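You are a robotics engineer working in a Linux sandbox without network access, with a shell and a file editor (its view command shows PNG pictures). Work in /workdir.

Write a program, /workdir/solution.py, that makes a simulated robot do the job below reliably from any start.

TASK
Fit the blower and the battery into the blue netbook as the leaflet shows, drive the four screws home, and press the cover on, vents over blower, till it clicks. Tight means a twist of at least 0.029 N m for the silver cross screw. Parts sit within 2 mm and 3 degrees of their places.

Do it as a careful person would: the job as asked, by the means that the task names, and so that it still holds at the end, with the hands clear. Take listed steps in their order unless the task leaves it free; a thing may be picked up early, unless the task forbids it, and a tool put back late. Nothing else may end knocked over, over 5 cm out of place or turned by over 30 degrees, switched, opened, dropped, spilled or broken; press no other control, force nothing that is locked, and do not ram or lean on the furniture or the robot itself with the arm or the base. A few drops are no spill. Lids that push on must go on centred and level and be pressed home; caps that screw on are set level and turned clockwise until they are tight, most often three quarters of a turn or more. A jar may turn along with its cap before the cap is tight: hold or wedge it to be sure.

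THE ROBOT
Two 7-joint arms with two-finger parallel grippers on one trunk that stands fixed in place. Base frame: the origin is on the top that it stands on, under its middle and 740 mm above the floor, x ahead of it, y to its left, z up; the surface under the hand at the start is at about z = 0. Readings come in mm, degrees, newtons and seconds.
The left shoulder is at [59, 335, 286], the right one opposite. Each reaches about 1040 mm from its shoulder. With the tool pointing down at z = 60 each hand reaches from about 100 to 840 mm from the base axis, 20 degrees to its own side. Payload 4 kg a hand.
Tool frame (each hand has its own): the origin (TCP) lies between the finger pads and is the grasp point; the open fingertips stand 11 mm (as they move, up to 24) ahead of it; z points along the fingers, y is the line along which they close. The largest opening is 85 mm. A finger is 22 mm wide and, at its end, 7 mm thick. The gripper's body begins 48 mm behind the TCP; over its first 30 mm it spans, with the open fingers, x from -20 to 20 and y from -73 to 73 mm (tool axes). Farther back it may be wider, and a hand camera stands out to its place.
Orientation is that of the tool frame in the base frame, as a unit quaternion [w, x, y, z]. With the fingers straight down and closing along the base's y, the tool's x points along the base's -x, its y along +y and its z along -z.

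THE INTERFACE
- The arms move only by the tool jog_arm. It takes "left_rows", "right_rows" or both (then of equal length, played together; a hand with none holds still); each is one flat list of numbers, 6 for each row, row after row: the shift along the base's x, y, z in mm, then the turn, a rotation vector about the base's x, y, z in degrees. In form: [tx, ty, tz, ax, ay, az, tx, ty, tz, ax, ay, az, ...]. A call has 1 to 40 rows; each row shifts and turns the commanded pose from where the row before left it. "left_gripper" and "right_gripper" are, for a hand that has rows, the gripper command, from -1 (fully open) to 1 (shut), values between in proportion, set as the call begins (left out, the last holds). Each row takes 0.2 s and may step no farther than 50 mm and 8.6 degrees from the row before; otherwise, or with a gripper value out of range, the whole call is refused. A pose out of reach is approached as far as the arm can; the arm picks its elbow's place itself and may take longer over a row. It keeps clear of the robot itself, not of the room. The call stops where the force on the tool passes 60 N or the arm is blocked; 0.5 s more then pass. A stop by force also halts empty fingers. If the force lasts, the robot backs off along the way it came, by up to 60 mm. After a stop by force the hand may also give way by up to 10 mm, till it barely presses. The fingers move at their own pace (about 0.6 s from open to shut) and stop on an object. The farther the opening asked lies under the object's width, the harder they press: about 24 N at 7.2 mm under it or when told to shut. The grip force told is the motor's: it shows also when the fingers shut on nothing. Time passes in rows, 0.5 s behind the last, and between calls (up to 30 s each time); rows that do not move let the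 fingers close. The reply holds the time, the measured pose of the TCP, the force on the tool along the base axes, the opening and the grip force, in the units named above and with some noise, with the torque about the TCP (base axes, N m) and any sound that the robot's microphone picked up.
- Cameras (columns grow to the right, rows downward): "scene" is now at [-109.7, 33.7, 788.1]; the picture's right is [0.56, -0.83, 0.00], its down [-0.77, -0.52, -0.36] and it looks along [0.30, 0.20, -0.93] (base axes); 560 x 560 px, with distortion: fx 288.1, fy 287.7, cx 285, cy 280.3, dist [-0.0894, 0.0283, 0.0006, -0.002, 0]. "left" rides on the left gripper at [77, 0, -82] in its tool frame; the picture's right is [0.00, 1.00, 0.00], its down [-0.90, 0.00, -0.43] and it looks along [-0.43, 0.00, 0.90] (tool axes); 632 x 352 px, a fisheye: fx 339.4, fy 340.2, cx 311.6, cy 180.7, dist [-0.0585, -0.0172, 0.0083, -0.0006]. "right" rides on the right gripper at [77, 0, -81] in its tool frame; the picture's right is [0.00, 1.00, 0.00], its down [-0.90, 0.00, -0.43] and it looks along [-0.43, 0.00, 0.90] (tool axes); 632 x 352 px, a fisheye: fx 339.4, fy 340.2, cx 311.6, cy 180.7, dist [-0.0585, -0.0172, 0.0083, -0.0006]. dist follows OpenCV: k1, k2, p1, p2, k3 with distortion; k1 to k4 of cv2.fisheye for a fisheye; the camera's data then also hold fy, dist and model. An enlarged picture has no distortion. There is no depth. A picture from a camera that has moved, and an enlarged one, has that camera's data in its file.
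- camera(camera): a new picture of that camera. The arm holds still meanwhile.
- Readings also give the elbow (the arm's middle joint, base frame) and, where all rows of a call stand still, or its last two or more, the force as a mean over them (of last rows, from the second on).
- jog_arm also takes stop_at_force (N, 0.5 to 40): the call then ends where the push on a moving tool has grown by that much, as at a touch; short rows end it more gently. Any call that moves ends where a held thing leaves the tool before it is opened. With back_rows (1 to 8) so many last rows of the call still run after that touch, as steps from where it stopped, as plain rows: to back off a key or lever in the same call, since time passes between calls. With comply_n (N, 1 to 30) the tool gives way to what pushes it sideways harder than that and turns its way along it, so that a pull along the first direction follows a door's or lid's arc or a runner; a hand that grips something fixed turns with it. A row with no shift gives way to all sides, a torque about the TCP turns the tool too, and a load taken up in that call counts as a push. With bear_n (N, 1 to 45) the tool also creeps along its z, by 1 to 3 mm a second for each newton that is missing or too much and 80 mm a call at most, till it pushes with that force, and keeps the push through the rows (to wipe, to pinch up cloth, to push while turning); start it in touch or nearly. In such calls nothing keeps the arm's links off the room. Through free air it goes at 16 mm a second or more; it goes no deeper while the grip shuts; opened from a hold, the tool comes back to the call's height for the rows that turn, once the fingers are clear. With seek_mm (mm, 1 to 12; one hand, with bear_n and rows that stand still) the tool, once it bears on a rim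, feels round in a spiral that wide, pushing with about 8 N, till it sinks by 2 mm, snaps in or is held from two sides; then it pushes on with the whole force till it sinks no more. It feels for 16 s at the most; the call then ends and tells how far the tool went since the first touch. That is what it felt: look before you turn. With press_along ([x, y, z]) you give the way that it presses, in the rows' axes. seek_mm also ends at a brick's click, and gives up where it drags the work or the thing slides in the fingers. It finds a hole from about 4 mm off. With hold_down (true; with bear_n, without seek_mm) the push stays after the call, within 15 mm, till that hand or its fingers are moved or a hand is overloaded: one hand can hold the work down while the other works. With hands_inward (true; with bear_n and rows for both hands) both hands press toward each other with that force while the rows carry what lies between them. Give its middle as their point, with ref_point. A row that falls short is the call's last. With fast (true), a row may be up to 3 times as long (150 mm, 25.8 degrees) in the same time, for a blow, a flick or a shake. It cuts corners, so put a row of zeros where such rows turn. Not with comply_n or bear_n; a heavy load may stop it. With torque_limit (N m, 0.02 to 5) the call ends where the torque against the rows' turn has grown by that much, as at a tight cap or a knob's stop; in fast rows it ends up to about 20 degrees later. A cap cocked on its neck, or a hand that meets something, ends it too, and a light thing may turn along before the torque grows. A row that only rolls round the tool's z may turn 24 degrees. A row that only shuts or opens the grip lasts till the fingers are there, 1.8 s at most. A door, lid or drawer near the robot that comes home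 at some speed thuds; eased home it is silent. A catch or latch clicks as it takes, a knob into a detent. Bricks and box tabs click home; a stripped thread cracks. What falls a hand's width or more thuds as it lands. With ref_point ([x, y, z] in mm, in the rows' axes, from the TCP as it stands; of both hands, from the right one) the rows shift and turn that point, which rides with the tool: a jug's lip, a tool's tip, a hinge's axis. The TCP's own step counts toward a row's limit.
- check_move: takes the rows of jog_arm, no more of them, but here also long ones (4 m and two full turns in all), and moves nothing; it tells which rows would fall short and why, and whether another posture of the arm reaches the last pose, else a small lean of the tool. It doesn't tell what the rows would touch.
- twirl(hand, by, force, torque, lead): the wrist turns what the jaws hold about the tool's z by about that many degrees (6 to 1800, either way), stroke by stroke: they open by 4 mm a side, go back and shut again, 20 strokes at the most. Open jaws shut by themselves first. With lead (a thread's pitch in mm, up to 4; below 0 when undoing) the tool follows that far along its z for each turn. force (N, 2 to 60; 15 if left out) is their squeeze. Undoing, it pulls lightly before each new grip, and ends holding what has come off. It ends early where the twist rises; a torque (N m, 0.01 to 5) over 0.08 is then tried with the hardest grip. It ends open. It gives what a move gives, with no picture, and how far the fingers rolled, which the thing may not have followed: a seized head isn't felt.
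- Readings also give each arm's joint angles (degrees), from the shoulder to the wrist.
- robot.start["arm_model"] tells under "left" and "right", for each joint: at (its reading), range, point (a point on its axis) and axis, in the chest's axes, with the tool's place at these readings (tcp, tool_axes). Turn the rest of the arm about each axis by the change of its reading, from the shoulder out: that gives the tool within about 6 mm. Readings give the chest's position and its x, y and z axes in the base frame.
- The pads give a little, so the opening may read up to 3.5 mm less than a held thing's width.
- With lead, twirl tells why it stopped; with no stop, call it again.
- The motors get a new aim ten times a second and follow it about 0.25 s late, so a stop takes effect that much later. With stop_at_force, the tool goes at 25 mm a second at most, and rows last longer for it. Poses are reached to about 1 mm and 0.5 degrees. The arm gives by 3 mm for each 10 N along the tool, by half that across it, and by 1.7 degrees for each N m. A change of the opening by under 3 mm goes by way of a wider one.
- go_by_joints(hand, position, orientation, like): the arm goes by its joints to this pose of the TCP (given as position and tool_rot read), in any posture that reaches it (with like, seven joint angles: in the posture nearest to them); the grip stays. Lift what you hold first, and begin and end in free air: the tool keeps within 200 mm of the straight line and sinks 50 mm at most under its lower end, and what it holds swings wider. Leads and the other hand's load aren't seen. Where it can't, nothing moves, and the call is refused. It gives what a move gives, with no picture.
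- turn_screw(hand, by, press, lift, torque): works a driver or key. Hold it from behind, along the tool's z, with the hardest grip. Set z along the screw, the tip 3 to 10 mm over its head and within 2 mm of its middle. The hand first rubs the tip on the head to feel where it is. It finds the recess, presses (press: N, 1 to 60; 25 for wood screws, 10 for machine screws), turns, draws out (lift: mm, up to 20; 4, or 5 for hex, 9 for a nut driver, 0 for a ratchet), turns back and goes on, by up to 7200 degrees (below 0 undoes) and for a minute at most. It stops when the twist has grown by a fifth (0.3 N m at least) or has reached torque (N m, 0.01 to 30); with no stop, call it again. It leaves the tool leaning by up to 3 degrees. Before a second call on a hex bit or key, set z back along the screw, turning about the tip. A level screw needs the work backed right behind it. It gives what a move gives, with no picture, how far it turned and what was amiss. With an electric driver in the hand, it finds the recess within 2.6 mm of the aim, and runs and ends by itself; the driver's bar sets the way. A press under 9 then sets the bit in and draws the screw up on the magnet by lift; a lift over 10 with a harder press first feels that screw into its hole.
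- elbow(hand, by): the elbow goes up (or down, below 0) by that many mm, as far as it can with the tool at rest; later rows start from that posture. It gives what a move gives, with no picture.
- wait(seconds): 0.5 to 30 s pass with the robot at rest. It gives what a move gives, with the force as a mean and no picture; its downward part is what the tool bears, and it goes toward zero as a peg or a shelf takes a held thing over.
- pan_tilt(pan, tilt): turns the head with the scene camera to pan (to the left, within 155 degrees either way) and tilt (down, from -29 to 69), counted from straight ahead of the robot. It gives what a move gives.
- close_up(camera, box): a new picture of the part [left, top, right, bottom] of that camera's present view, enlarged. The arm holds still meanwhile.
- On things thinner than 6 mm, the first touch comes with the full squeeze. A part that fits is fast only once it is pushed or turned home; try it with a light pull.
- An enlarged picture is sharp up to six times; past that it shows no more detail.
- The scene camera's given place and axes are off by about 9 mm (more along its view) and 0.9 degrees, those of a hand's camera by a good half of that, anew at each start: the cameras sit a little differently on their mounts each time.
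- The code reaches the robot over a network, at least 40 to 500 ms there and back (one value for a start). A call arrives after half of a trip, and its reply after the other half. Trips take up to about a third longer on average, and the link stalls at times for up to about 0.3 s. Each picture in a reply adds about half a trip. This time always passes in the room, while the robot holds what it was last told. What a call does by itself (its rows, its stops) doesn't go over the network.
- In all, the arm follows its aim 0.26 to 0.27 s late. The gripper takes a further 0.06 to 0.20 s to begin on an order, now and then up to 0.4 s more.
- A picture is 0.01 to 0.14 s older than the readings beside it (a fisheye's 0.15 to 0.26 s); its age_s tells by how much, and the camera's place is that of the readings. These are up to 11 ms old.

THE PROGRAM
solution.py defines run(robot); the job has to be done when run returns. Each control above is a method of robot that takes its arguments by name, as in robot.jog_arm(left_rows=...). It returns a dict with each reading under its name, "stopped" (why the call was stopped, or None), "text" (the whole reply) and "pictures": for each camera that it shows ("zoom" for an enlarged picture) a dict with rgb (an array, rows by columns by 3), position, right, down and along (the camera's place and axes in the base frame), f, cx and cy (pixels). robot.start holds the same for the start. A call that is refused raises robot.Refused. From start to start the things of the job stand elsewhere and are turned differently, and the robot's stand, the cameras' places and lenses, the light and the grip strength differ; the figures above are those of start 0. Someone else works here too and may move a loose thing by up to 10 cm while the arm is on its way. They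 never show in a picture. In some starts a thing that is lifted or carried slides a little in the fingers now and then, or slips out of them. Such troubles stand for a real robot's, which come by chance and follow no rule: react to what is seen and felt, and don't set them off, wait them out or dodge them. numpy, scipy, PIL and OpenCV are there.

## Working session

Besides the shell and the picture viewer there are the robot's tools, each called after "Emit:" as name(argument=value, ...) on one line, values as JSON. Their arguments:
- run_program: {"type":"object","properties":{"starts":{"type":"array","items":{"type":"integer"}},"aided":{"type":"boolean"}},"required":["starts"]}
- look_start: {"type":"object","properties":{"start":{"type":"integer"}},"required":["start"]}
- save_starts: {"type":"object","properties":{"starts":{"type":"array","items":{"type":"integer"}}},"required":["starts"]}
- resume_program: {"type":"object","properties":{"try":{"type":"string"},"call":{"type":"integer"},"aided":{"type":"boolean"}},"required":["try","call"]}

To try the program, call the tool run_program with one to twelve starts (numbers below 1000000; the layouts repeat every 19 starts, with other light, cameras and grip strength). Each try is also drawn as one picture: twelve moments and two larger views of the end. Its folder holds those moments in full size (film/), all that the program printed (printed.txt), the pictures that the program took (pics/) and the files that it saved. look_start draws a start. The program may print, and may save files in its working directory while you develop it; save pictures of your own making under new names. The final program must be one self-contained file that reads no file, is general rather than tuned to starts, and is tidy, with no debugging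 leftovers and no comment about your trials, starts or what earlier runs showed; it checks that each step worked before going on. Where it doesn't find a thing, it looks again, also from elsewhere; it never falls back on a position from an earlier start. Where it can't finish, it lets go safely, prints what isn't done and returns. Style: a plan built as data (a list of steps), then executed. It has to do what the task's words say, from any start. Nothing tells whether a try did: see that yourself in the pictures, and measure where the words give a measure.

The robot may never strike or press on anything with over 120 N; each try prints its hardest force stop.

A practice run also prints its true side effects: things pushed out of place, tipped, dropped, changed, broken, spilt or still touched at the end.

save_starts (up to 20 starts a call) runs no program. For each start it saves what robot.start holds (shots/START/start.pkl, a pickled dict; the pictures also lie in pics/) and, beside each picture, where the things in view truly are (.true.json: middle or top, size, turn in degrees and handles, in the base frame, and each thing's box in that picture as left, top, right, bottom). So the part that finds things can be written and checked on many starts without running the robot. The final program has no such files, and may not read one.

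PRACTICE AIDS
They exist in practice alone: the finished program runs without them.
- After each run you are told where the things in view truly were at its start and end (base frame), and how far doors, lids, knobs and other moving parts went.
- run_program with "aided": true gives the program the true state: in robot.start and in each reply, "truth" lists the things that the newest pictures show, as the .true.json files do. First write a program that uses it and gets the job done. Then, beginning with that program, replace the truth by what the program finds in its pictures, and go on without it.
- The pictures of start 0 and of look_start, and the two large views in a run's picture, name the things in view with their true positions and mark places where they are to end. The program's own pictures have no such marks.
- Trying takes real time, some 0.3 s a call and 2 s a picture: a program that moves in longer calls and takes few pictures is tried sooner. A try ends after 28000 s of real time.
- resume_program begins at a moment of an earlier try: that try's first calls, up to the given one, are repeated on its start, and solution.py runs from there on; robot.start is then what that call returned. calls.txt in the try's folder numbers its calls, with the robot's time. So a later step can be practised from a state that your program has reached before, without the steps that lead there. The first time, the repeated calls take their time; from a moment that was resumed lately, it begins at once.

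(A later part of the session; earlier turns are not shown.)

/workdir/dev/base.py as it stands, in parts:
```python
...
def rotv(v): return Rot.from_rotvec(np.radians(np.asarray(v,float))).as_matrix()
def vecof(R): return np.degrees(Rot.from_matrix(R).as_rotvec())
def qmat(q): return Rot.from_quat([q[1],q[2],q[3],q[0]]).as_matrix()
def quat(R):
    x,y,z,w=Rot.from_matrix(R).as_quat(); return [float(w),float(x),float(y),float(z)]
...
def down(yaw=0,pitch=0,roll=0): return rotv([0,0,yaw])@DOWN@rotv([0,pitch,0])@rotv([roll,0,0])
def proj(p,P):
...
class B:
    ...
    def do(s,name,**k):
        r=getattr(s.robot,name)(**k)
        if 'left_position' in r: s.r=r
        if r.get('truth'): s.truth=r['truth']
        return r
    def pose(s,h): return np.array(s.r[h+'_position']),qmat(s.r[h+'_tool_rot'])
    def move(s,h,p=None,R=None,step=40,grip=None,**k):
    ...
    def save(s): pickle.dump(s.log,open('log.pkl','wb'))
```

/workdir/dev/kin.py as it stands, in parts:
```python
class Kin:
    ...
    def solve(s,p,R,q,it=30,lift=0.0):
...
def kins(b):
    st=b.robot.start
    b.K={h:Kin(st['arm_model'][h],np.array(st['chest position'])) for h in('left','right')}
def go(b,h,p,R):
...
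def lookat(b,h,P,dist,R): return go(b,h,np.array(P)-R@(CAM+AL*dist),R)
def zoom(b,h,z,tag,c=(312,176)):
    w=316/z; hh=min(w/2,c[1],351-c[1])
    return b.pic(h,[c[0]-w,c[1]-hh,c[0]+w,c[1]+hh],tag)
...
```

Emit:
run_program(starts=[3], aided=true)

```text
start 3: the program ran to its end; ended at 179 s after 122 calls; force stops 0; side effects: none; picture: runs/006_start3/film.png
truly, at the start (base frame, mm): netbook blower middle [315.0, -371.0, 4.0], turned 19.0 degrees; flat netbook battery middle [242.0, -154.0, 17.0], turned -2.0 degrees; silver cross screw middle [78.0, -205.0, 6.0], turned -175.0 degrees; silver cross screw middle [100.0, -46.0, 6.0], turned 157.0 degrees; silver cross screw middle [206.0, -261.0, 6.0], turned 149.0 degrees; blue netbook cover middle [371.0, 415.0, 23.0], turned 71.0 degrees; leaflet middle [521.0, 10.0, 133.0], turned -80.0 degrees; green cross screwdriver middle [322.0, -265.0, 70.0], turned -113.0 degrees; screwdriver foot middle [322.0, -265.0, 20.0], turned -113.0 degrees; blue netbook middle [235.0, 50.0, 13.0], turned -90.0 degrees; leaflet middle [429.0, -650.0, 133.0], turned -90.0 degrees; screw rail middle [150.0, -285.0, 9.0], turned -90.0 degrees; new case fan middle [170.0, -450.0, 5.0], turned -90.0 degrees; mini computer lid middle [215.0, -620.0, 63.0], turned -90.0 degrees
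truly, at the end (base frame, mm): netbook blower middle [315.0, -371.0, 4.0], turned 19.0 degrees; flat netbook battery middle [242.0, -154.0, 17.0], turned -2.0 degrees; silver cross screw middle [78.0, -205.0, 6.0], turned -175.0 degrees; silver cross screw middle [100.0, -46.0, 6.0], turned 157.0 degrees; silver cross screw middle [10.0, -190.0, 6.0], turned 178.0 degrees; silver cross screw middle [206.0, -261.0, 6.0], turned 149.0 degrees; blue netbook cover middle [371.0, 415.0, 23.0], turned 71.0 degrees; green cross screwdriver middle [322.0, -265.0, 70.0], turned -113.0 degrees; blue netbook middle [235.0, 50.0, 13.0], turned -90.0 degrees; screwdriver foot middle [322.0, -265.0, 20.0], turned -113.0 degrees; new case fan middle [170.0, -450.0, 5.0], turned -90.0 degrees; screw rail middle [150.0, -285.0, 9.0], turned -90.0 degrees; mini computer lid middle [215.0, -620.0, 63.0], turned -90.0 degrees; leaflet middle [429.0, -650.0, 133.0], turned -90.0 degrees; mini computer middle [215.0, -620.0, 29.0], turned -90.0 degrees; knurled thumb screw middle [156.0, -679.0, 63.0], turned -90.0 degrees
move left [350. 400. 300.] err [-0.5  0.7  1. ] [-0.23 -0.11  0.  ] q [-90.4, 15.1, -90.9, 106.5, 15.6, 74.2, 175.2] 
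go right [178.  50. 141.] err [-0.2  0.1 -0.4] [0.1 0.1 0.1] q [ 63.  25. -13. 110.   7.  46. 100.] dq 2.2 dt 5.9 
go right [189.  31. 141.] err [-0.3  0.2 -0.4] [ 0.   0.2 -0.2] q [ 49.  26. -29. 112.  17.  46. 153.] dq 0.2 dt 4.5 
go right [233.  50. 139.] err [ 0.1  0.  -0.4] [ 0.1 -0.  -0. ] q [ 48.  37.  -6.  94. -18.  66. 137.] dq 3.0 dt 3.5 
go right [200.  31. 210.] err [-0.1  0.1 -0. ] [ 0.   0.2 -0.1] q [  83.   23.   17.   97.   -3.   69. -156.] dq 1.4 dt 16.6 
go right [205.  49. 162.] err [-0.2  0.3  0.1] [-0.   0.1 -0.1] q [ 91.  23.  19. 109.   3.  48. -85.] dq 2.5 dt 5.4 
go right [205.  44. 114.] err [-0.1 -0.6 -0.4] [ 0.1  0.2 -0.2] q [ 66.  26.   6. 116. -21.  37.  86.] dq 1.2 dt 10.4 
go right [200.  57. 241.] err [-0.3 -0.2 -0. ] [-0.2 -0.2  0.1] q [ 69.   9.   5. 112. -10.  46.  31.] dq 4.7 dt 4.5 
go right [ 98.  50. 217.] err [-0.2  0.5  0.5] [-0.1 -0.2 -0. ] q [ 98.  16.   7. 107.   9.  58.  84.] dq 5.8 dt 4.3 
-1 85.0
0 42.6
0.8 9.3
1 0.2
move right [ 330. -350.  280.] err [ 0.7 -2.9 -0.5] [0.34 0.34 0.11] q [69.3, -11.0, 65.4, 115.9, 10.3, 69.4, 172.0] 
go left [178.  50. 141.] err [-0.7 -0.1 -0.7] [ 0.1 -0.1 -0.2] q [ -79.  -19. -133.  125.  -21.   43.  141.] dq 2.7 dt 2.8 
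go left [189.  31. 141.] err [ 0.2 -0.2 -0.1] [0.  0.  0.1] q [ -85.  -21. -139.  122.  -19.   44.   78.] dq 3.8 dt 5.0 
go left [233.  50. 139.] err [ 0.   0.2 -0.3] [0.1 0.1 0.1] q [ 34.  30. -12. 109. -13.  60. 143.] dq 0.4 dt 7.3 
go left [200.  31. 210.] err [-0.4 -0.3  0.4] [-0.1 -0.3 -0.1] q [ 47.   5. -13. 123.  -5.  44.  33.] dq 1.2 dt 7.4 
go left [205.  49. 162.] err [ 0.2  0.2 -0.1] [0.1 0.1 0.1] q [ 58.  11. -15. 127.  19.  39. -77.] dq 1.1 dt 7.3 
go left [205.  44. 114.] err [ 0.   0.1 -0. ] [ 0. -0.  0.] q [ 43.  28. -25. 116.  12.  49. 156.] dq 2.2 dt 13.4 
go left [200.  57. 241.] err [-0.1 -0.2 -0.2] [ 0.  -0.1 -0.2] q [  73.   14.    5.  105.    5.   75. -159.] dq 0.2 dt 17.5 
go left [ 98.  50. 217.] err [0.3 0.1 0.1] [-0.2  0.   0.2] q [ 93.   4.  -0. 122.  12.  55.  80.] dq 7.9 dt 13.9 
-1 85.2
0 43.0
0.8 8.2
1 0.0
```

```bash
cd /workdir/dev; python3 - <<'E'
import pickle,numpy as np,cv2
from PIL import Image
L=pickle.load(open('../runs/006_start3/log.pkl','rb'))
from base import *
G=np.array([[175,-57,14],[218,-10,14],[218,110,14],[175,157,14]],float)
t=[]
for p in L:
    if p['tag'][0]=='s' and p['cam']=='right':
        c=proj(p,G[int(p['tag'][1])]); t.append(cv2.getRectSubPix(p['rgb'],(200,200),(float(c[0]),float(c[1]))))
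t=t[:24]; W=np.vstack([np.hstack(t[i:i+8]) for i in range(0,24,8)]); 
f=[cv2.resize(p['rgb'],(400,400),interpolation=cv2.INTER_AREA) for p in L if p['tag'][0]=='f'][:4]
Image.fromarray(np.vstack([W,np.hstack(f)])).save('/tmp/a.png')
E
```

```text
(no output)
```

View /tmp/a.png

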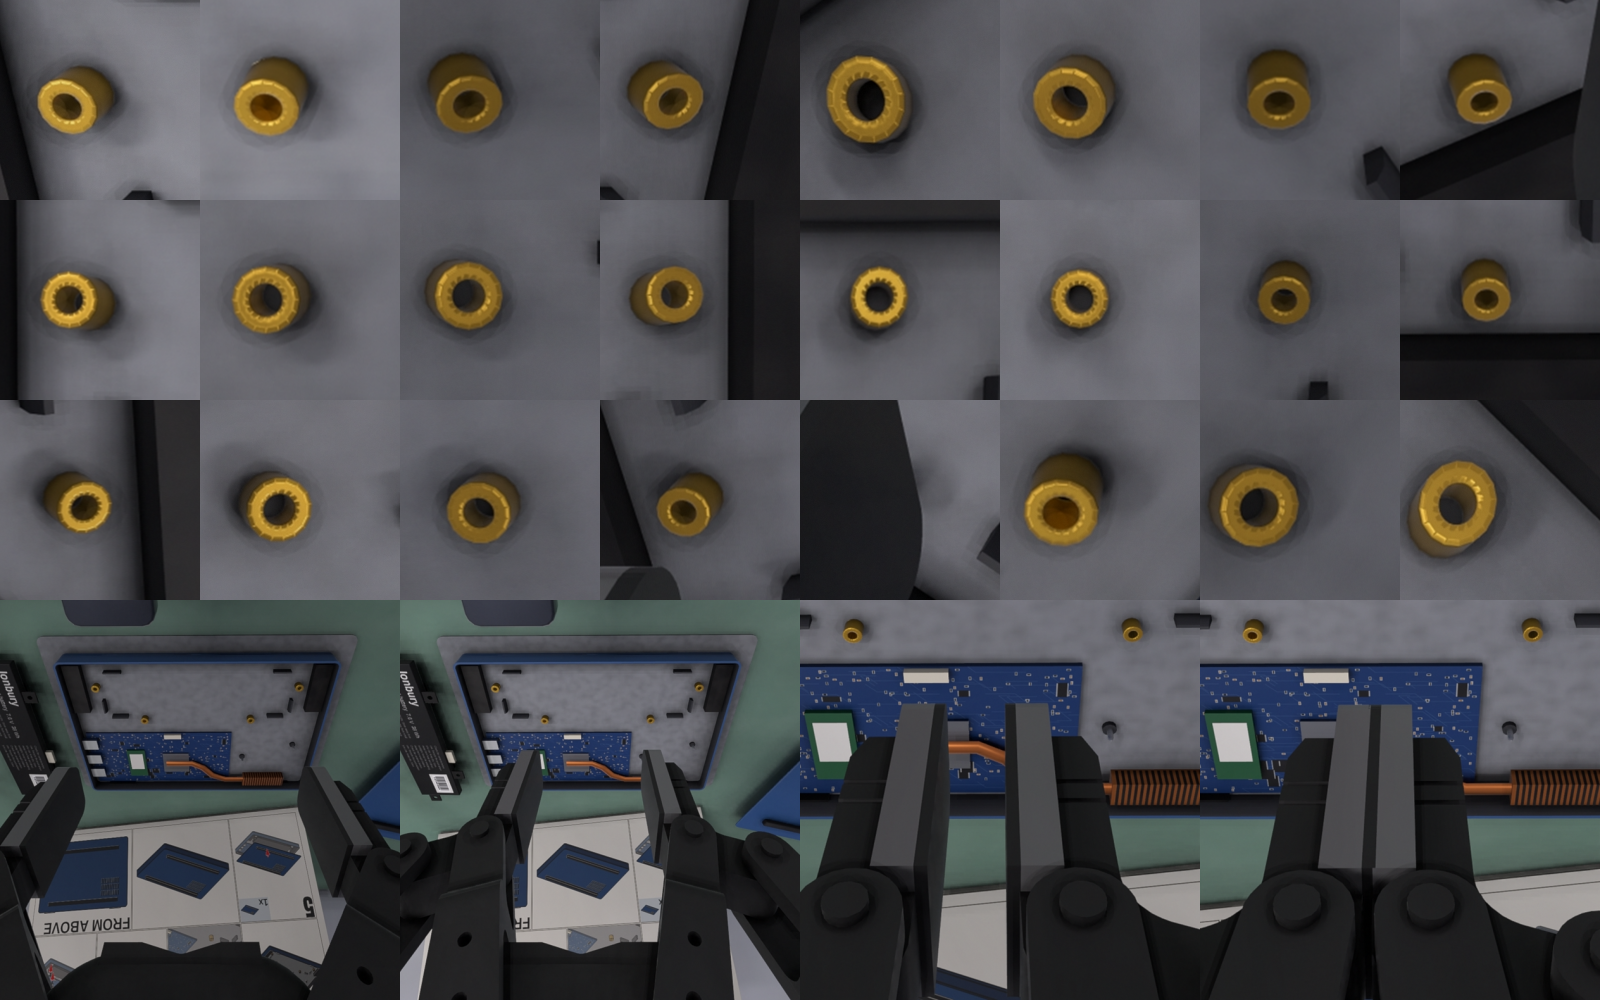

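```bash
cd /workdir/dev; cat > t2.py <<'E'
from base import *
import sys
from scipy.optimize import least_squares
L=pickle.load(open('../runs/006_start3/log.pkl','rb'))
def ring(rgb,c):
    im=cv2.GaussianBlur(rgb.astype(np.float32),(0,0),0.8); R,G,Bl=im[...,0],im[...,1],im[...,2]
    y=(G-Bl)/(G+Bl+5)
    m=((y>0.2)&(G>0.55*R)&(R>G)).astype(np.uint8)
    n,lab,st,cc=cv2.connectedComponentsWithStats(m)
    ok=[i for i in range(1,n) if st[i,4]>600 and np.linalg.norm(cc[i]-c)<120]
    if not ok: return None
    i=min(ok,key=lambda i:np.linalg.norm(cc[i]-c))
    hull=cv2.convexHull(cv2.findNonZero((lab==i).astype(np.uint8))); M=cv2.moments(hull)
    return np.array([M['m10'],M['m01']])/M['m00'],M['m00']
G=np.array([[175,-57,12],[218,-10,12],[218,110,12],[175,157,12]],float)
def corr(p,x,mode):
    A=np.stack([p['right'],p['down'],p['along']],1); q=dict(p); pos=p['position']
    if mode&1: pos=np.array(p['tcp'])+A@np.array([0,-77*0.902-81.5*0.4315,-77*.4315-81.5*.902])
    q['position']=pos+A@x[:3]; A=A@rotv(x[3:6]); q['right'],q['down'],q['along']=A.T
    if len(x)>6: q['f']=p['f']*(1+x[6])
    return q
if __name__=='__main__':
  for h in('right','left'):
    obs=[]
    for p in L:
        if p['tag'][0]!='s' or p['cam']!=h: continue
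        i=int(p['tag'][1]); r=ring(p['rgb'],proj(p,G[i]))
        if r: obs.append((p,i,r[0]))
    for nx,mode in ((6,0),(7,0),(6,1)):
        def res(x): return np.concatenate([(proj(corr(p,x[:nx],mode),x[nx+3*i:nx+3+3*i])-u)/p['f']*np.linalg.norm(p['position']-G[i]) for p,i,u in obs])
        s=least_squares(res,np.r_[np.zeros(nx),G.ravel()],loss='soft_l1',f_scale=0.3)
        print(h,mode,len(obs),'rms mm',np.sqrt(np.mean(s.fun**2)).round(3),np.round(s.x[:nx],3)); print(np.round(s.x[nx:].reshape(4,3)-[235,50,0],2).tolist())
        if mode==0 and nx==6: print(np.round(s.fun.reshape(-1,2),1).tolist())
E
python3 t2.py
```

```text
right 0 31 rms mm 0.193 [ 3.135 -1.068  0.025 -0.165  0.048  0.106]
[[-60.38, -107.35, 13.59], [-17.7, -60.46, 13.92], [-17.82, 59.04, 13.48], [-60.81, 105.87, 13.24]]
[[-0.1, 0.1], [-0.1, 0.2], [0.2, 0.1], [0.3, -0.1], [0.4, -0.1], [0.0, -0.1], [-0.1, 0.3], [-0.1, 0.2], [-0.1, 0.1], [0.4, -0.1], [-0.4, -0.0], [-0.1, 0.0], [-0.1, 0.3], [0.2, -0.1], [-0.0, 0.1], [0.1, 0.1], [0.3, -0.1], [-0.1, -0.3], [0.3, -0.3], [-0.1, -0.1], [0.1, 0.3], [-0.3, -0.2], [-0.3, 0.5], [-0.1, -0.2], [-0.2, -0.3], [-0.2, -0.1], [0.1, 0.2], [0.0, -0.1], [-0.1, 0.0], [0.0, -0.0], [0.1, -0.2]]
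right 0 31 rms mm 0.178 [ 3.224 -1.074 -0.23  -0.149  0.051  0.004 -0.021]
[[-60.74, -109.7, 13.64], [-17.21, -61.79, 13.87], [-17.51, 60.5, 13.33], [-61.6, 108.26, 13.28]]
right 1 31 rms mm 0.2 [ 3.767 69.435  0.26  -0.092 -0.076  0.175]
[[-59.71, -106.59, 13.49], [-16.97, -59.7, 13.86], [-16.88, 59.86, 13.35], [-59.81, 106.76, 13.11]]
left 0 31 rms mm 0.225 [-1.343 -0.649  1.058 -0.365 -0.566 -0.329]
[[-59.96, -106.67, 13.95], [-17.09, -59.67, 14.37], [-16.94, 60.27, 13.78], [-59.98, 107.37, 13.45]]
[[0.0, 0.2], [-0.1, 0.3], [0.2, 0.2], [0.2, 0.1], [0.6, -0.0], [0.3, -0.2], [0.1, 0.3], [0.4, 0.3], [-0.2, 0.1], [0.3, -0.0], [-0.7, 0.0], [-0.3, 0.1], [-0.1, -0.0], [0.3, -0.3], [0.1, -0.1], [0.2, -0.0], [-0.1, -0.0], [-0.4, -0.2], [-0.1, -0.4], [-0.2, -0.1], [0.0, 0.1], [-0.4, -0.3], [-0.1, 0.1], [-0.0, -0.1], [-0.1, -0.1], [-0.0, -0.0], [0.3, 0.2], [-0.0, -0.0], [-0.1, 0.1], [-0.0, -0.0], [0.1, -0.3]]
left 0 31 rms mm 0.211 [-1.327 -0.658  0.56  -0.357 -0.581 -0.401 -0.018]
[[-60.32, -108.76, 14.02], [-16.66, -60.87, 14.32], [-16.67, 61.55, 13.68], [-60.64, 109.43, 13.53]]
left 1 31 rms mm 0.203 [-1.321 69.409  1.223 -0.405 -0.572 -0.323]
[[-59.94, -106.98, 13.81], [-17.01, -59.93, 14.09], [-16.93, 59.98, 13.82], [-59.92, 107.03, 13.48]]
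```

```bash
cd /workdir/dev; cat > t3.py <<'E'
from base import *
from t2 import corr
from PIL import Image,ImageDraw
X3={'right':np.array([3.767,69.435,0.26,-0.092,-0.076,0.175]),'left':np.array([-1.321,69.409,1.223,-0.405,-0.572,-0.323])}
def cal(p): return corr(p,X3[p['cam']],1)
def ortho(p,c,yaw,z,w,h,s,grid=10,gamma=0.6):
    u,v=np.meshgrid((np.arange(int(w*s))+.5)/s-w/2,h/2-(np.arange(int(h*s))+.5)/s)
    R=rotv([0,0,yaw]); P=np.stack([u,v,0*u],-1)@R.T+[c[0],c[1],z]
    m=proj(p,P).astype(np.float32)
    im=cv2.remap(p['rgb'],m[...,0],m[...,1],cv2.INTER_CUBIC)
    im=(255*(im/255.)**gamma).astype(np.uint8)
    I=Image.fromarray(im); d=ImageDraw.Draw(I)
    if grid:
      for x in np.arange(-(w//2//grid)*grid,w/2,grid):
        for y in np.arange(-(h//2//grid)*grid,h/2,grid):
            a,b=(x+w/2)*s,(h/2-y)*s; d.ellipse([a-1,b-1,a+1,b+1],fill=(255,0,0))
        d.text(((x+w/2)*s-6,0),str(int(x)),fill=(255,255,0))
      for y in np.arange(-(h//2//grid)*grid,h/2,grid): d.text((0,(h/2-y)*s-5),str(int(y)),fill=(255,255,0))
    return I
def tri(ps,us):
    A=np.zeros((3,3));b=np.zeros(3);ds=[]
    for p,u in zip(ps,us):
        d=p['along']+p['right']*(u[0]-p['cx'])/p['f']+p['down']*(u[1]-p['cy'])/p['f']; d/=np.linalg.norm(d)
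        M=np.eye(3)-np.outer(d,d); A+=M; b+=M@p['position']
    return np.linalg.solve(A,b)
if __name__=='__main__':
    L=[cal(p) for p in pickle.load(open('../runs/004_start3/log.pkl','rb')) if p['box'] is not None]
    ortho(L[2],(235,50),-90,12,320,220,4.5).save('/tmp/a.png')
    a=ortho(L[5],(242,-154),-2,22,250,90,4.5); b=ortho(L[7],(315,-371),19,8,90,70,7);c=ortho(L[6],(315,-371),19,8,90,70,7)
    W=Image.new('RGB',(1260,405+490)); W.paste(a,(0,0)); W.paste(b,(0,405)); W.paste(c,(630,405)); W.save('/tmp/b.png')
E
python3 t3.py
```

```text
(no output)
```

View /tmp/a.png

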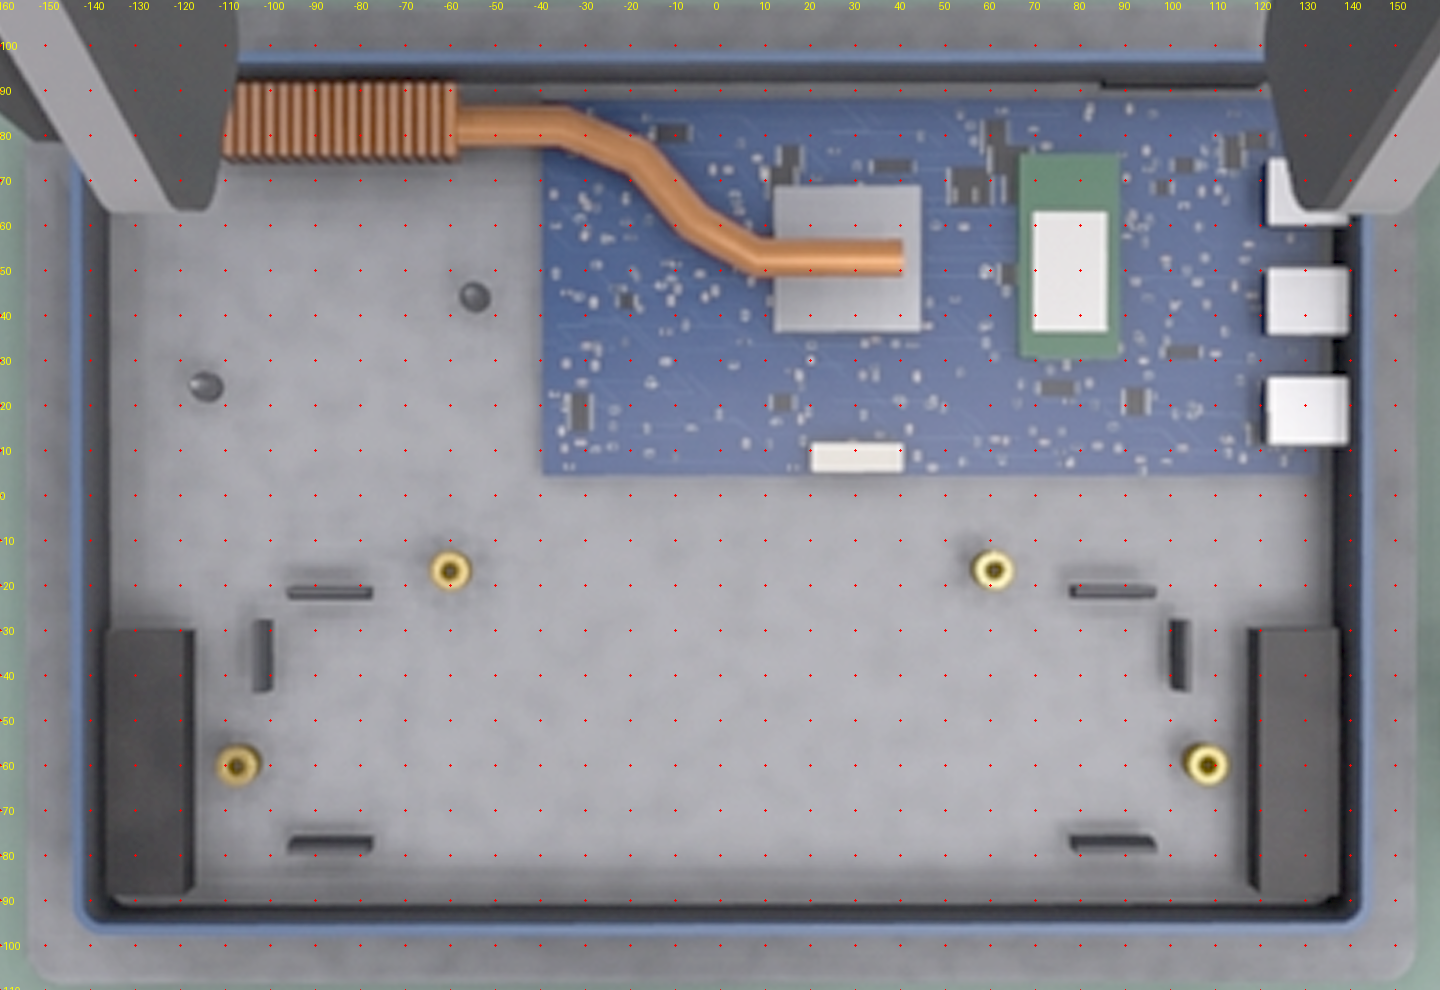

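View /tmp/b.png

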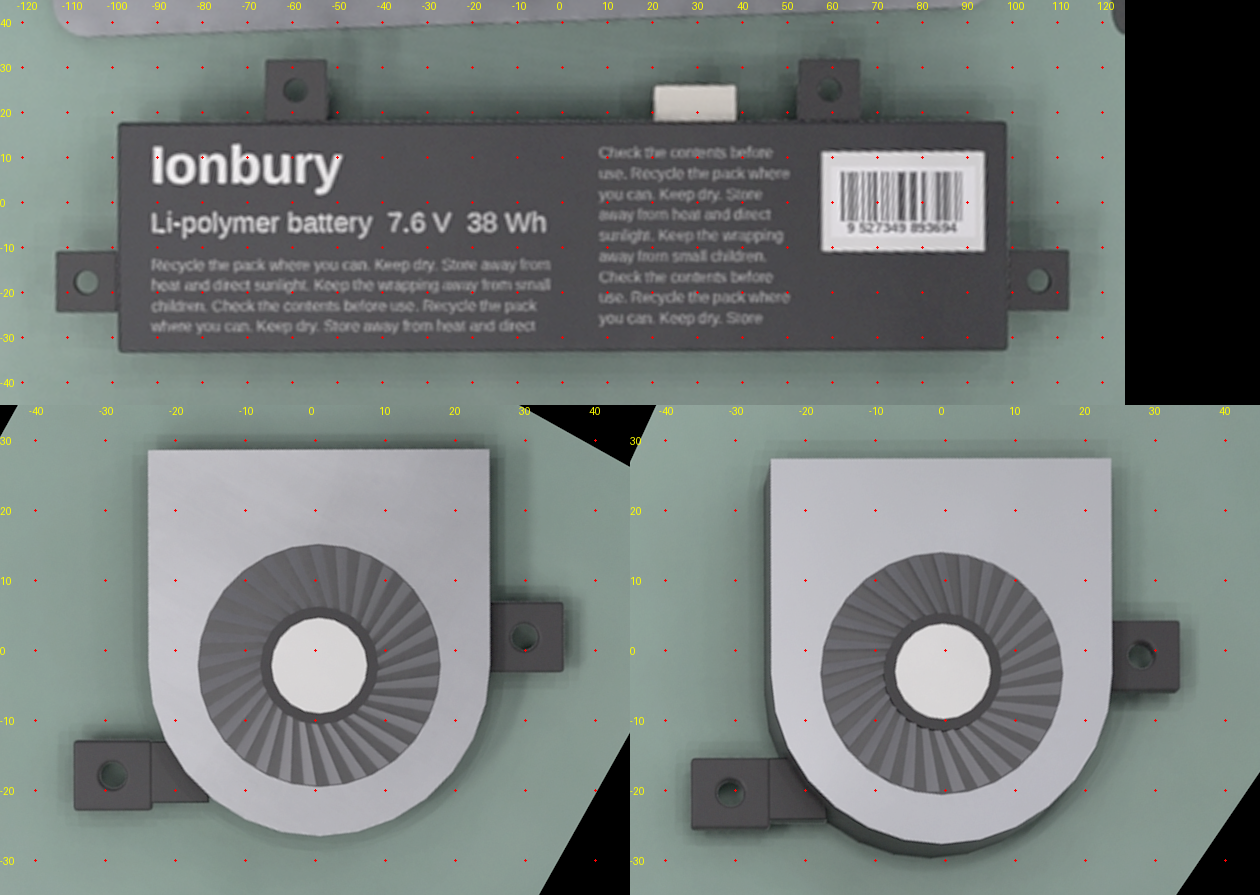

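```bash
cd /workdir/dev; cat > e4.py <<'E'
def run(robot):
    b=B(robot); kins(b)
    h='right'
    b.move('left',[350,400,300])
    P=np.array([380,-170,90.]); R=down(0)
    P=np.array([400,-210,200.])
    P=np.array([235,-20,100.])
    go(b,h,P+[0,0,100],R); go(b,h,P,R)
    cmd=P.copy()
    rng=np.random.default_rng(1)
    def rows(rs,**k):
        nonlocal cmd
        rs=np.array(rs,float); cmd=cmd+rs.sum(0)
        b.do('jog_arm',right_rows=[float(x) for r in rs for x in list(r)+[0,0,0]],**k)
        return np.round(b.pose(h)[0]-cmd,1).tolist()
    Z=np.zeros(3)
    for name,prof,k in (('A',[.25]*4+[0,0],{}),('B',[.4,.25,.15,.1,.05,.025,.015,.01,0,0],{}),('C',[.25]*4,{'stop_at_force':10}),('D',[.5,.6,-.17,.12,-.08,.05,-.03,.01,0],{}),('E',[.05]*20+[0,0],{}),('F',[.5,.5]+[0]*12,{})):
        out=[]
        for i in range(4):
            d=np.array([0,0,-20.]) if i<2 else np.r_[rng.normal(size=2)*10,0]
            out.append(rows([d*f for f in prof],**k)); rows([-d/2]*2)
        print(name,out)
    for amp in (1.5,3):
        out=[]
        for i in range(5):
            d=rng.normal(size=3)*5; rows([d])
            pts=[amp*(1-j/12)*np.array([np.cos(j*2.1),np.sin(j*2.1),(-1)**j*0.6]) for j in range(13)]
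            out.append(rows(list(np.diff([Z]+pts,axis=0))+[Z,Z])); rows([-d])
        print('dither',amp,out)
    for i in range(6):
        T=P+rng.normal(size=3)*(3 if i<3 else 0.7); go(b,h,T,R)
    cmd=T.copy(); print('after go',rows([Z,Z]),rows([[0,0,-5]]*2+[Z,Z]))
    # integrate corrections
    for i in range(3):
        T=P+rng.normal(size=3)*5; out=[]
        for j in range(6):
            e=T-b.pose(h)[0]; rows([e,Z,Z]); out.append(np.round(b.pose(h)[0]-T,1).tolist())
        print('int',out)
    go(b,h,[235,-20,200],R); go(b,h,[420,-260,200],R) ; go(b,h,[150,-100,200],R); 
    go(b,h,[235,50,100],R)
    for g in (-1,-0.5,-0.17,0.3,0.8,1):
        b.do('jog_arm',right_rows=[0]*12,right_gripper=g)
        b.move(h,[185,50,45],down(0))
        r=b.do('jog_arm',right_rows=[0,0,-1,0,0,0]*30,stop_at_force=3)
        w=b.do('wait',seconds=0.5)
        print(g,r[h+'_opening'],r[h+'_position'],r[h+'_contact_force'],w[h+'_position'],w[h+'_contact_force'],r['stopped'])
        b.do('jog_arm',right_rows=[0,0,10,0,0,0])
    print(r['text'])
E
cat base.py kin.py e4.py > ../solution.py
```

```text
(no output)
```

Emit:
run_program(starts=[3], aided=true)

```text
start 3: the program ran to its end; ended at 252 s after 141 calls; force stops 0; side effects: none; picture: runs/007_start3/film.png
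truly, at the start (base frame, mm): netbook blower middle [315.0, -371.0, 4.0], turned 19.0 degrees; flat netbook battery middle [242.0, -154.0, 17.0], turned -2.0 degrees; silver cross screw middle [78.0, -205.0, 6.0], turned -175.0 degrees; silver cross screw middle [100.0, -46.0, 6.0], turned 157.0 degrees; silver cross screw middle [206.0, -261.0, 6.0], turned 149.0 degrees; blue netbook cover middle [371.0, 415.0, 23.0], turned 71.0 degrees; leaflet middle [521.0, 10.0, 133.0], turned -80.0 degrees; green cross screwdriver middle [322.0, -265.0, 70.0], turned -113.0 degrees; screwdriver foot middle [322.0, -265.0, 20.0], turned -113.0 degrees; blue netbook middle [235.0, 50.0, 13.0], turned -90.0 degrees; leaflet middle [429.0, -650.0, 133.0], turned -90.0 degrees; screw rail middle [150.0, -285.0, 9.0], turned -90.0 degrees; new case fan middle [170.0, -450.0, 5.0], turned -90.0 degrees; mini computer lid middle [215.0, -620.0, 63.0], turned -90.0 degrees
truly, at the end (base frame, mm): netbook blower middle [315.0, -371.0, 4.0], turned 19.0 degrees; flat netbook battery middle [242.0, -154.0, 17.0], turned -2.0 degrees; silver cross screw middle [100.0, -46.0, 6.0], turned 157.0 degrees; silver cross screw middle [206.0, -261.0, 6.0], turned 149.0 degrees; blue netbook cover middle [371.0, 415.0, 23.0], turned 71.0 degrees; blue netbook middle [235.0, 50.0, 13.0], turned -90.0 degrees; battery rest middle [242.0, -161.0, 6.0], turned -2.0 degrees; cover rest middle [346.0, 402.0, 10.0], turned 67.0 degrees; leaflet middle [521.0, 10.0, 133.0], turned -80.0 degrees; screw rail middle [150.0, -285.0, 9.0], turned -90.0 degrees; screwdriver foot middle [322.0, -265.0, 20.0], turned -113.0 degrees; green cross screwdriver middle [322.0, -265.0, 70.0], turned -113.0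 degrees
much as was asked; the commanded pose now lies on the row's line, as far along as the tool got
move right [185.  50.  45.] err [0.2 0.1 0.1] [-0.11  0.34  0.11] q [63.3, 36.5, -11.3, 114.3, 12.8, 30.5, 96.6] 
-0.17 50.3 [185.0, 50.4, 30.7] [-1.4, -0.3, -0.1] [184.5, 50.3, 30.9] [0.2, -0.3, 0.1] stopped in row 17 (right hand): the force on the tool changed by as much as was asked; the commanded pose now lies on the row's line, as far along as the tool got
move right [185.  50.  45.] err [ 0.1  0.4 -0.7] [ 0.   -0.23  0.34] q [63.8, 36.5, -11.2, 114.5, 13.6, 30.1, 95.7] 
0.3 29.9 [186.0, 50.9, 33.6] [-0.3, -1.0, 0.9] [186.0, 51.0, 33.7] [0.6, 0.0, 0.4] stopped in row 14 (right hand): the force on the tool changed by as much as was asked; the commanded pose now lies on the row's line, as far along as the tool got
move right [185.  50.  45.] err [ 0.9  1.1 -0.2] [ 0.    0.34 -0.23] q [62.9, 36.6, -11.9, 114.2, 13.4, 30.6, 95.7] 
0.8 8.4 [185.1, 50.3, 34.2] [-0.6, -0.2, 0.4] [185.1, 50.3, 34.2] [-0.3, -0.7, 1.0] stopped in row 13 (right hand): the force on the tool changed by as much as was asked; the commanded pose now lies on the row's line, as far along as the tool got
move right [185.  50.  45.] err [-0.3 -0.4  0. ] [ 0.11 -0.23 -0.23] q [63.5, 36.3, -11.5, 114.8, 14.0, 30.1, 94.7] 
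1 0.0 [185.7, 48.9, 33.9] [-0.3, -0.6, 0.2] [185.6, 48.9, 34.0] [-0.7, 1.1, 0.3] stopped in row 14 (right hand): the force on the tool changed by as much as was asked; the commanded pose now lies on the row's line, as far along as the tool got
t: 249.9
left_position: [349.2, 399.8, 300.9]
left_tool_rot: [0.0, 0.0, 1.0, 0.0]
left_contact_force: [-0.8, -0.7, -1.2]
left_torque: [-0.02, 0.03, -0.02]
left_opening: 85.2
left_gripper_force: 0.0
left_joint angles: [-90.2, 15.0, -90.8, 106.5, 15.6, 74.3, 175.0]
left_elbow: [46.4, 432.0, 691.9]
right_position: [185.7, 48.9, 33.9]
right_tool_rot: [0.002, 0.002, 1.0, 0.001]
right_contact_force: [-0.3, -0.6, 0.2]
right_torque: [-0.05, 0.02, -0.04]
right_opening: 0.0
right_gripper_force: 34.3
right_joint angles: [63.7, 37.8, -11.1, 115.2, 14.7, 28.3, 94.3]
right_elbow: [179.2, -102.3, 619.2]
right joints allow a turn about the tool's z of: [250.0, -130.0]
chest position: [-0.2, -0.1, 285.9]
chest axes: [[1.0, 0.0, 0.0], [0.0, 1.0, 0.0], [0.0, 0.0, 1.0]]
head pan, tilt: [11.2, 67.4]
stopped in row 14 (right hand): the force on the tool changed by as much as was asked; the commanded pose now lies on the row's line, as far along as the tool got
```

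```bash
cd /workdir; head -36 runs/007_start3/printed.txt | cut -c1-220 | grep -v '^move'
```

```text
go right [235. -20. 200.] err [ 0.2 -0.2 -0.3] [-0.1  0.1  0. ] q [ 37.  16. -29. 111.  10.  55. 109.] dq 1.7 dt 4.8 
go right [235. -20. 100.] err [ 0.3  0.1 -0.1] [-0.1  0.2  0. ] q [ 47.  26. -17. 120.  13.  36. 106.] dq 2.4 dt 1.8 
A [[-0.5, 0.1, -0.5], [-0.6, -0.2, -0.6], [-0.8, -0.1, 0.5], [-0.3, -0.5, -0.2]]
B [[-0.6, -0.1, -0.2], [0.0, -0.2, -0.7], [0.1, -0.4, 0.1], [-0.1, 0.2, -0.3]]
C [[0.3, 1.0, -0.7], [-0.2, 0.2, 0.1], [0.3, 0.3, -0.3], [0.5, -0.3, 0.6]]
D [[0.6, 0.1, 0.4], [1.1, 0.2, 0.6], [0.6, 0.4, -0.6], [0.3, -0.6, -0.8]]
E [[0.4, 0.5, -0.4], [0.4, -0.1, 0.6], [-0.5, 0.5, -0.2], [0.5, 1.3, 0.1]]
F [[-0.6, 1.5, 0.3], [-0.5, 1.9, 0.3], [-0.2, 1.6, 0.4], [-0.5, 1.1, 0.0]]
dither 1.5 [[0.5, 1.6, -0.2], [0.1, 1.0, 0.6], [0.0, 1.7, 1.1], [0.7, 1.9, 0.5], [0.4, 1.6, 1.6]]
dither 3 [[0.6, 2.0, 2.0], [0.2, 1.7, 2.5], [0.4, 2.4, 2.6], [0.5, 1.6, 2.8], [0.3, 2.2, 2.7]]
go right [238. -23. 103.] err [-0.3 -0.2  0.6] [0.  0.1 0. ] q [ 47.  26. -17. 120.  13.  36. 107.] dq 2.0 dt 1.0 
go right [235. -24.  99.] err [ 0.2  0.3 -0.2] [0.  0.1 0. ] q [ 47.  26. -17. 121.  13.  35. 107.] dq 2.5 dt 0.9 
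go right [235. -19.  97.] err [ 0.2 -0.2 -0.2] [-0.1  0.2  0. ] q [ 48.  27. -17. 120.  13.  35. 106.] dq 2.2 dt 1.0 
go right [234. -20. 100.] err [-0.1  0.3  0.1] [0.  0.1 0. ] q [ 47.  26. -18. 120.  13.  36. 106.] dq 1.7 dt 0.9 
go right [235. -19.  99.] err [-0.3 -0.  -0.4] [0.  0.1 0. ] q [ 47.  26. -17. 120.  13.  35. 106.] dq 2.0 dt 0.9 
go right [235. -19. 100.] err [-0.2 -0.3  0. ] [0.  0.1 0. ] q [ 47.  26. -18. 120.  13.  36. 106.] dq 1.8 dt 0.9 
after go [-0.3, -0.4, -0.2] [-0.4, 0.5, 0.1]
int [[1.3, -0.1, -0.6], [-0.0, -0.9, 0.5], [-0.5, 0.5, -0.5], [0.7, 0.5, -0.3], [-0.2, -0.8, 0.6], [-0.5, 0.2, -0.9]]
int [[-0.2, 0.4, 0.4], [1.0, -0.2, 0.5], [-1.2, 0.4, -0.5], [-0.1, -0.5, 0.5], [-0.1, -0.6, 0.5], [-0.2, 0.5, -0.3]]
int [[-0.0, 0.0, -0.2], [0.1, 0.0, -0.3], [0.1, 0.0, 0.7], [0.1, 0.0, 0.6], [-0.1, 0.9, -0.2], [0.1, -0.6, -0.3]]
go right [235 -20 200] err [-0.3  0.3  1. ] [ 0.2 -0.1  0. ] q [ 43.  15. -21. 111.   7.  54. 112.] dq 1.7 dt 1.8 
go right [ 420 -260  200] err [ 0.3  0.  -0.4] [0.2 0.  0. ] q [-13.  18. -31. 109.  11.  55. 157.] dq 0.3 dt 3.4 
go right [ 150 -100  200] err [ 0.2  0.3 -0.4] [ 0.  -0.1  0. ] q [ 13.   3. -57. 127.   3.  51. 109.] dq 3.7 dt 3.3 
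go right [235  50 100] err [0.1 0.3 0.2] [ 0.1  0.2 -0.2] q [ 56.  31. -13. 108.  10.  41. 105.] dq 0.9 dt 2.8 
-1 85.0 [184.7, 50.1, 20.7] [-0.8, -1.2, 1.0] [184.7, 50.2, 20.7] [0.1, -0.9, -0.4] stopped in row 26 (right hand): the force on the tool changed by as much as was asked; the commanded pose now lies on the row's line, as
-0.5 64.5 [185.4, 49.8, 27.9] [-0.6, 0.4, 0.2] [185.4, 49.8, 27.9] [-0.1, -0.9, -0.1] stopped in row 21 (right hand): the force on the tool changed by as much as was asked; the commanded pose now lies on the row's line, 
-0.17 50.3 [185.0, 50.4, 30.7] [-1.4, -0.3, -0.1] [184.5, 50.3, 30.9] [0.2, -0.3, 0.1] stopped in row 17 (right hand): the force on the tool changed by as much as was asked; the commanded pose now lies on the row's line,
0.3 29.9 [186.0, 50.9, 33.6] [-0.3, -1.0, 0.9] [186.0, 51.0, 33.7] [0.6, 0.0, 0.4] stopped in row 14 (right hand): the force on the tool changed by as much as was asked; the commanded pose now lies on the row's line, as 
0.8 8.4 [185.1, 50.3, 34.2] [-0.6, -0.2, 0.4] [185.1, 50.3, 34.2] [-0.3, -0.7, 1.0] stopped in row 13 (right hand): the force on the tool changed by as much as was asked; the commanded pose now lies on the row's line, as
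```

```bash
cd /workdir/dev; python3 - <<'E'
from base import *
L=pickle.load(open('../runs/006_start3/log.pkl','rb'))
for p in L:
    if p['tag']!='s1': continue
    R=qmat(p['quat']); A=np.stack([p['right'],p['down'],p['along']],1)
    M=R.T@A
    print(p['cam'],np.round(p['position']-p['tcp']-R@[77.2,0,-81.4],2),np.round(vecof(M),2))
for s in range(0,19,2):
    d=pickle.load(open(f'../shots/{s}/start.pkl','rb'))
    print(s,[(np.round(d['pictures'][h]['position']-d[h+'_position']-qmat(d[h+'_tool_rot'])@[77.2,0,-81.4],1).tolist(),d['pictures'][h]['f'],d['pictures'][h]['cx'],d['pictures'][h]['cy']) for h in('left','right')],d['pictures']['scene']['f'])
E
```

```text
right [-0.46 -0.48 -0.15] [-19.97 -20.11  88.45]
right [-0.94 -0.69 -0.16] [-20.   -20.06  88.34]
right [-0.56 -0.59 -0.17] [-19.94 -20.07  88.36]
right [-0.97 -0.57 -0.24] [-19.87 -19.97  88.33]
right [-1.28 -0.64 -0.28] [-19.94 -19.93  88.41]
right [-0.63 -0.73 -0.21] [-20.13 -20.03  88.43]
right [-1.06 -0.96 -0.11] [-20.04 -19.96  88.43]
right [-0.49 -0.82 -0.12] [-19.98 -20.05  88.36]
left [0.1  0.45 0.  ] [-20.   -20.09  88.42]
left [-0.    0.46 -0.1 ] [-19.93 -20.09  88.38]
left [0.24 0.53 0.13] [-20.   -19.89  88.51]
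left [ 0.07  0.65 -0.13] [-19.97 -20.06  88.4 ]
left [-0.48  0.49 -0.17] [-20.1  -19.88  88.37]
left [-0.1   0.02  0.32] [-20.04 -20.05  88.4 ]
left [-0.24  0.06  0.16] [-20.1  -19.94  88.35]
left [0.14 0.24 0.32] [-20.07 -20.01  88.45]
0 [([0.0, -0.3, 0.1], 339.4, 311.6, 180.7), ([1.3, -0.1, -0.2], 339.4, 311.6, 180.7)] 288.1
2 [([0.7, 0.0, -0.2], 339.4, 311.6, 180.7), ([-0.2, 1.2, -0.2], 339.4, 311.6, 180.7)] 317.1
4 [([0.1, -0.6, 0.3], 339.4, 311.6, 180.7), ([1.1, 0.1, -0.1], 339.4, 311.6, 180.7)] 303.4
6 [([-0.2, 0.1, 0.4], 339.4, 311.6, 180.7), ([0.7, -0.6, -0.3], 339.4, 311.6, 180.7)] 308.2
8 [([0.7, 0.3, -0.0], 339.4, 311.6, 180.7), ([-0.4, 0.8, 0.1], 339.4, 311.6, 180.7)] 251.5
10 [([0.2, -0.6, 0.1], 339.4, 311.6, 180.7), ([1.3, 0.1, -0.2], 339.4, 311.6, 180.7)] 315.8
12 [([0.5, -0.4, 0.2], 339.4, 311.6, 180.7), ([1.0, 0.8, -0.2], 339.4, 311.6, 180.7)] 238.3
14 [([0.0, 0.4, 0.3], 339.4, 311.6, 180.7), ([-0.4, 0.1, -0.2], 339.4, 311.6, 180.7)] 261.2
16 [([-0.1, 0.0, -0.2], 339.4, 311.6, 180.7), ([0.1, -1.2, -0.2], 339.4, 311.6, 180.7)] 297.8
18 [([-0.2, 0.0, 0.1], 339.4, 311.6, 180.7), ([-0.2, -1.2, -0.2], 339.4, 311.6, 180.7)] 245.1
```

```bash
cd /workdir/dev; cat >> kin.py <<'E'
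def tip(w): return 11+np.sqrt(57.15**2-(w/2-5.4)**2)-43.5
def gcmd(w): return float(np.clip(1-w/42.6,-1,1))
def fine(b,h,p,R):
    b.do('go_by_joints',hand=h,position=[float(x) for x in p],orientation=quat(R),like=b.r[h+'_joint angles'])
    p1,R1=b.pose(h); print('fine',np.round(p,1),'err',np.round(p1-p,1),np.round(vecof(R1@R.T),1),b.r['stopped'] or '')
def grip(b,h,w):
    b.do('jog_arm',**{h+'_rows':[0]*6,h+'_gripper':gcmd(w)}); print('grip',w,b.r[h+'_opening'],b.r[h+'_gripper_force'],b.r[h+'_contact_force'])
def extra(r): return [l for l in r['text'].split('\n') if not l.startswith(('t:','left','right','chest','head'))]
def touch(b,h,d,F,step=1):
    n=int(min(40,np.ceil(d/step)))
    r=b.do('jog_arm',**{h+'_rows':[0,0,-d/n,0,0,0]*n},stop_at_force=F)
    print('touch',r[h+'_position'],r[h+'_contact_force'],r[h+'_torque'],[x[:60] for x in extra(r)])
def bear(b,h,F,n=10,**k):
    r=b.do('jog_arm',**{h+'_rows':[0]*6*n},bear_n=F,**k)
    print('bear',F,r[h+'_position'],r[h+'_contact_force'],r[h+'_torque'],r[h+'_opening'],extra(r))
def views(b,h,P,vs,z,tag):
    for yaw,pitch,d in vs:
        if lookat(b,h,P,d,down(yaw,pitch)):
            b.do('wait',seconds=0.5); zoom(b,h,z,tag)
def tr(b,*names):
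    for t in b.truth:
        if any(n in t['name'] for n in names): print('  T',t['name'],t['centre'],t['yaw'],t['tilt'],t['foot_top_z'])
E
cat > e5.py <<'E'
def run(robot):
    b=B(robot); kins(b)
    h='right'
    b.move('left',[350,400,300])
    N=np.array([235,50,0.]); RN=rotv([0,0,-90])
    views(b,h,N+RN@[-84,40,12],[(0,0,200),(0,30,200),(50,-10,200)],3,'pins')
    views(b,h,N+RN@[-90,-45,12],[(0,-15,200),(70,0,200)],3,'ribs')
    go(b,h,[300,-150,230],down(60))
    C=np.array([315,-371,0.]); RC=rotv([0,0,19])
    views(b,h,C+[0,0,8],[(109,25,260),(60,0,270),(150,10,270)],6,'blower')
    R=down(109); G=C+RC@[0,17.5,2.5+tip(50)]
    go(b,h,G+[0,0,130],R); grip(b,h,62); b.move(h,G+[0,0,20],R); fine(b,h,G,R); zoom(b,h,2.5,'pre',(312,230))
    grip(b,h,0); b.do('wait',seconds=0.5); zoom(b,h,2.5,'held',(312,230))
    b.move(h,G+[0,0,170],R); b.do('wait',seconds=0.5); zoom(b,h,2.5,'held',(312,230))
    R=down(0); Q=N+RN@[-84,43+17.5,10+2.5+tip(50)]
    go(b,h,Q+[0,0,160],R); b.move(h,Q+[0,0,25],R); fine(b,h,Q+[0,0,16],R); b.do('wait',seconds=0.5); zoom(b,h,2.5,'hover',(312,230))
    touch(b,h,20,4); zoom(b,h,2.5,'touch',(312,230)); tr(b,'blower')
    bear(b,h,10); zoom(b,h,2.5,'bear',(312,230)); tr(b,'blower')
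    grip(b,h,58); b.move(h,Q+[0,0,80],R); zoom(b,h,2.5,'after',(312,130)); tr(b,'blower')
    C=np.array([242,-154,0.]); RC=rotv([0,0,-2])
    views(b,h,C+[0,0,20],[(88,25,260),(-92,0,270),(88,-10,270)],2,'battery')
    R=down(-2); G=C+RC@[0,-7,15+tip(52)]
    go(b,h,G+[0,0,130],R); grip(b,h,66); b.move(h,G+[0,0,20],R); fine(b,h,G,R); zoom(b,h,1.2,'pre')
    grip(b,h,0); b.move(h,G+[0,0,60],R); b.do('wait',seconds=0.5); zoom(b,h,1.2,'held'); print(b.r[h+'_contact_force'])
    R=down(-90); Q=N+RN@[0,-50,10+3+tip(52)]
    b.move(h,Q+[0,0,60],R); fine(b,h,Q+[0,0,18],R); b.do('wait',seconds=0.5); zoom(b,h,1.2,'hover')
    touch(b,h,22,4); zoom(b,h,1.2,'touch'); tr(b,'battery')
    bear(b,h,10); tr(b,'battery')
    grip(b,h,60); b.move(h,Q+[0,0,80],R); zoom(b,h,1.2,'after'); tr(b,'battery')
    views(b,h,N+RN@[-90,-30,18],[(0,25,200),(-60,-5,200)],3,'tabs')
    b.save()
E
cat base.py kin.py e5.py > ../solution.py
```

```text
(no output)
```

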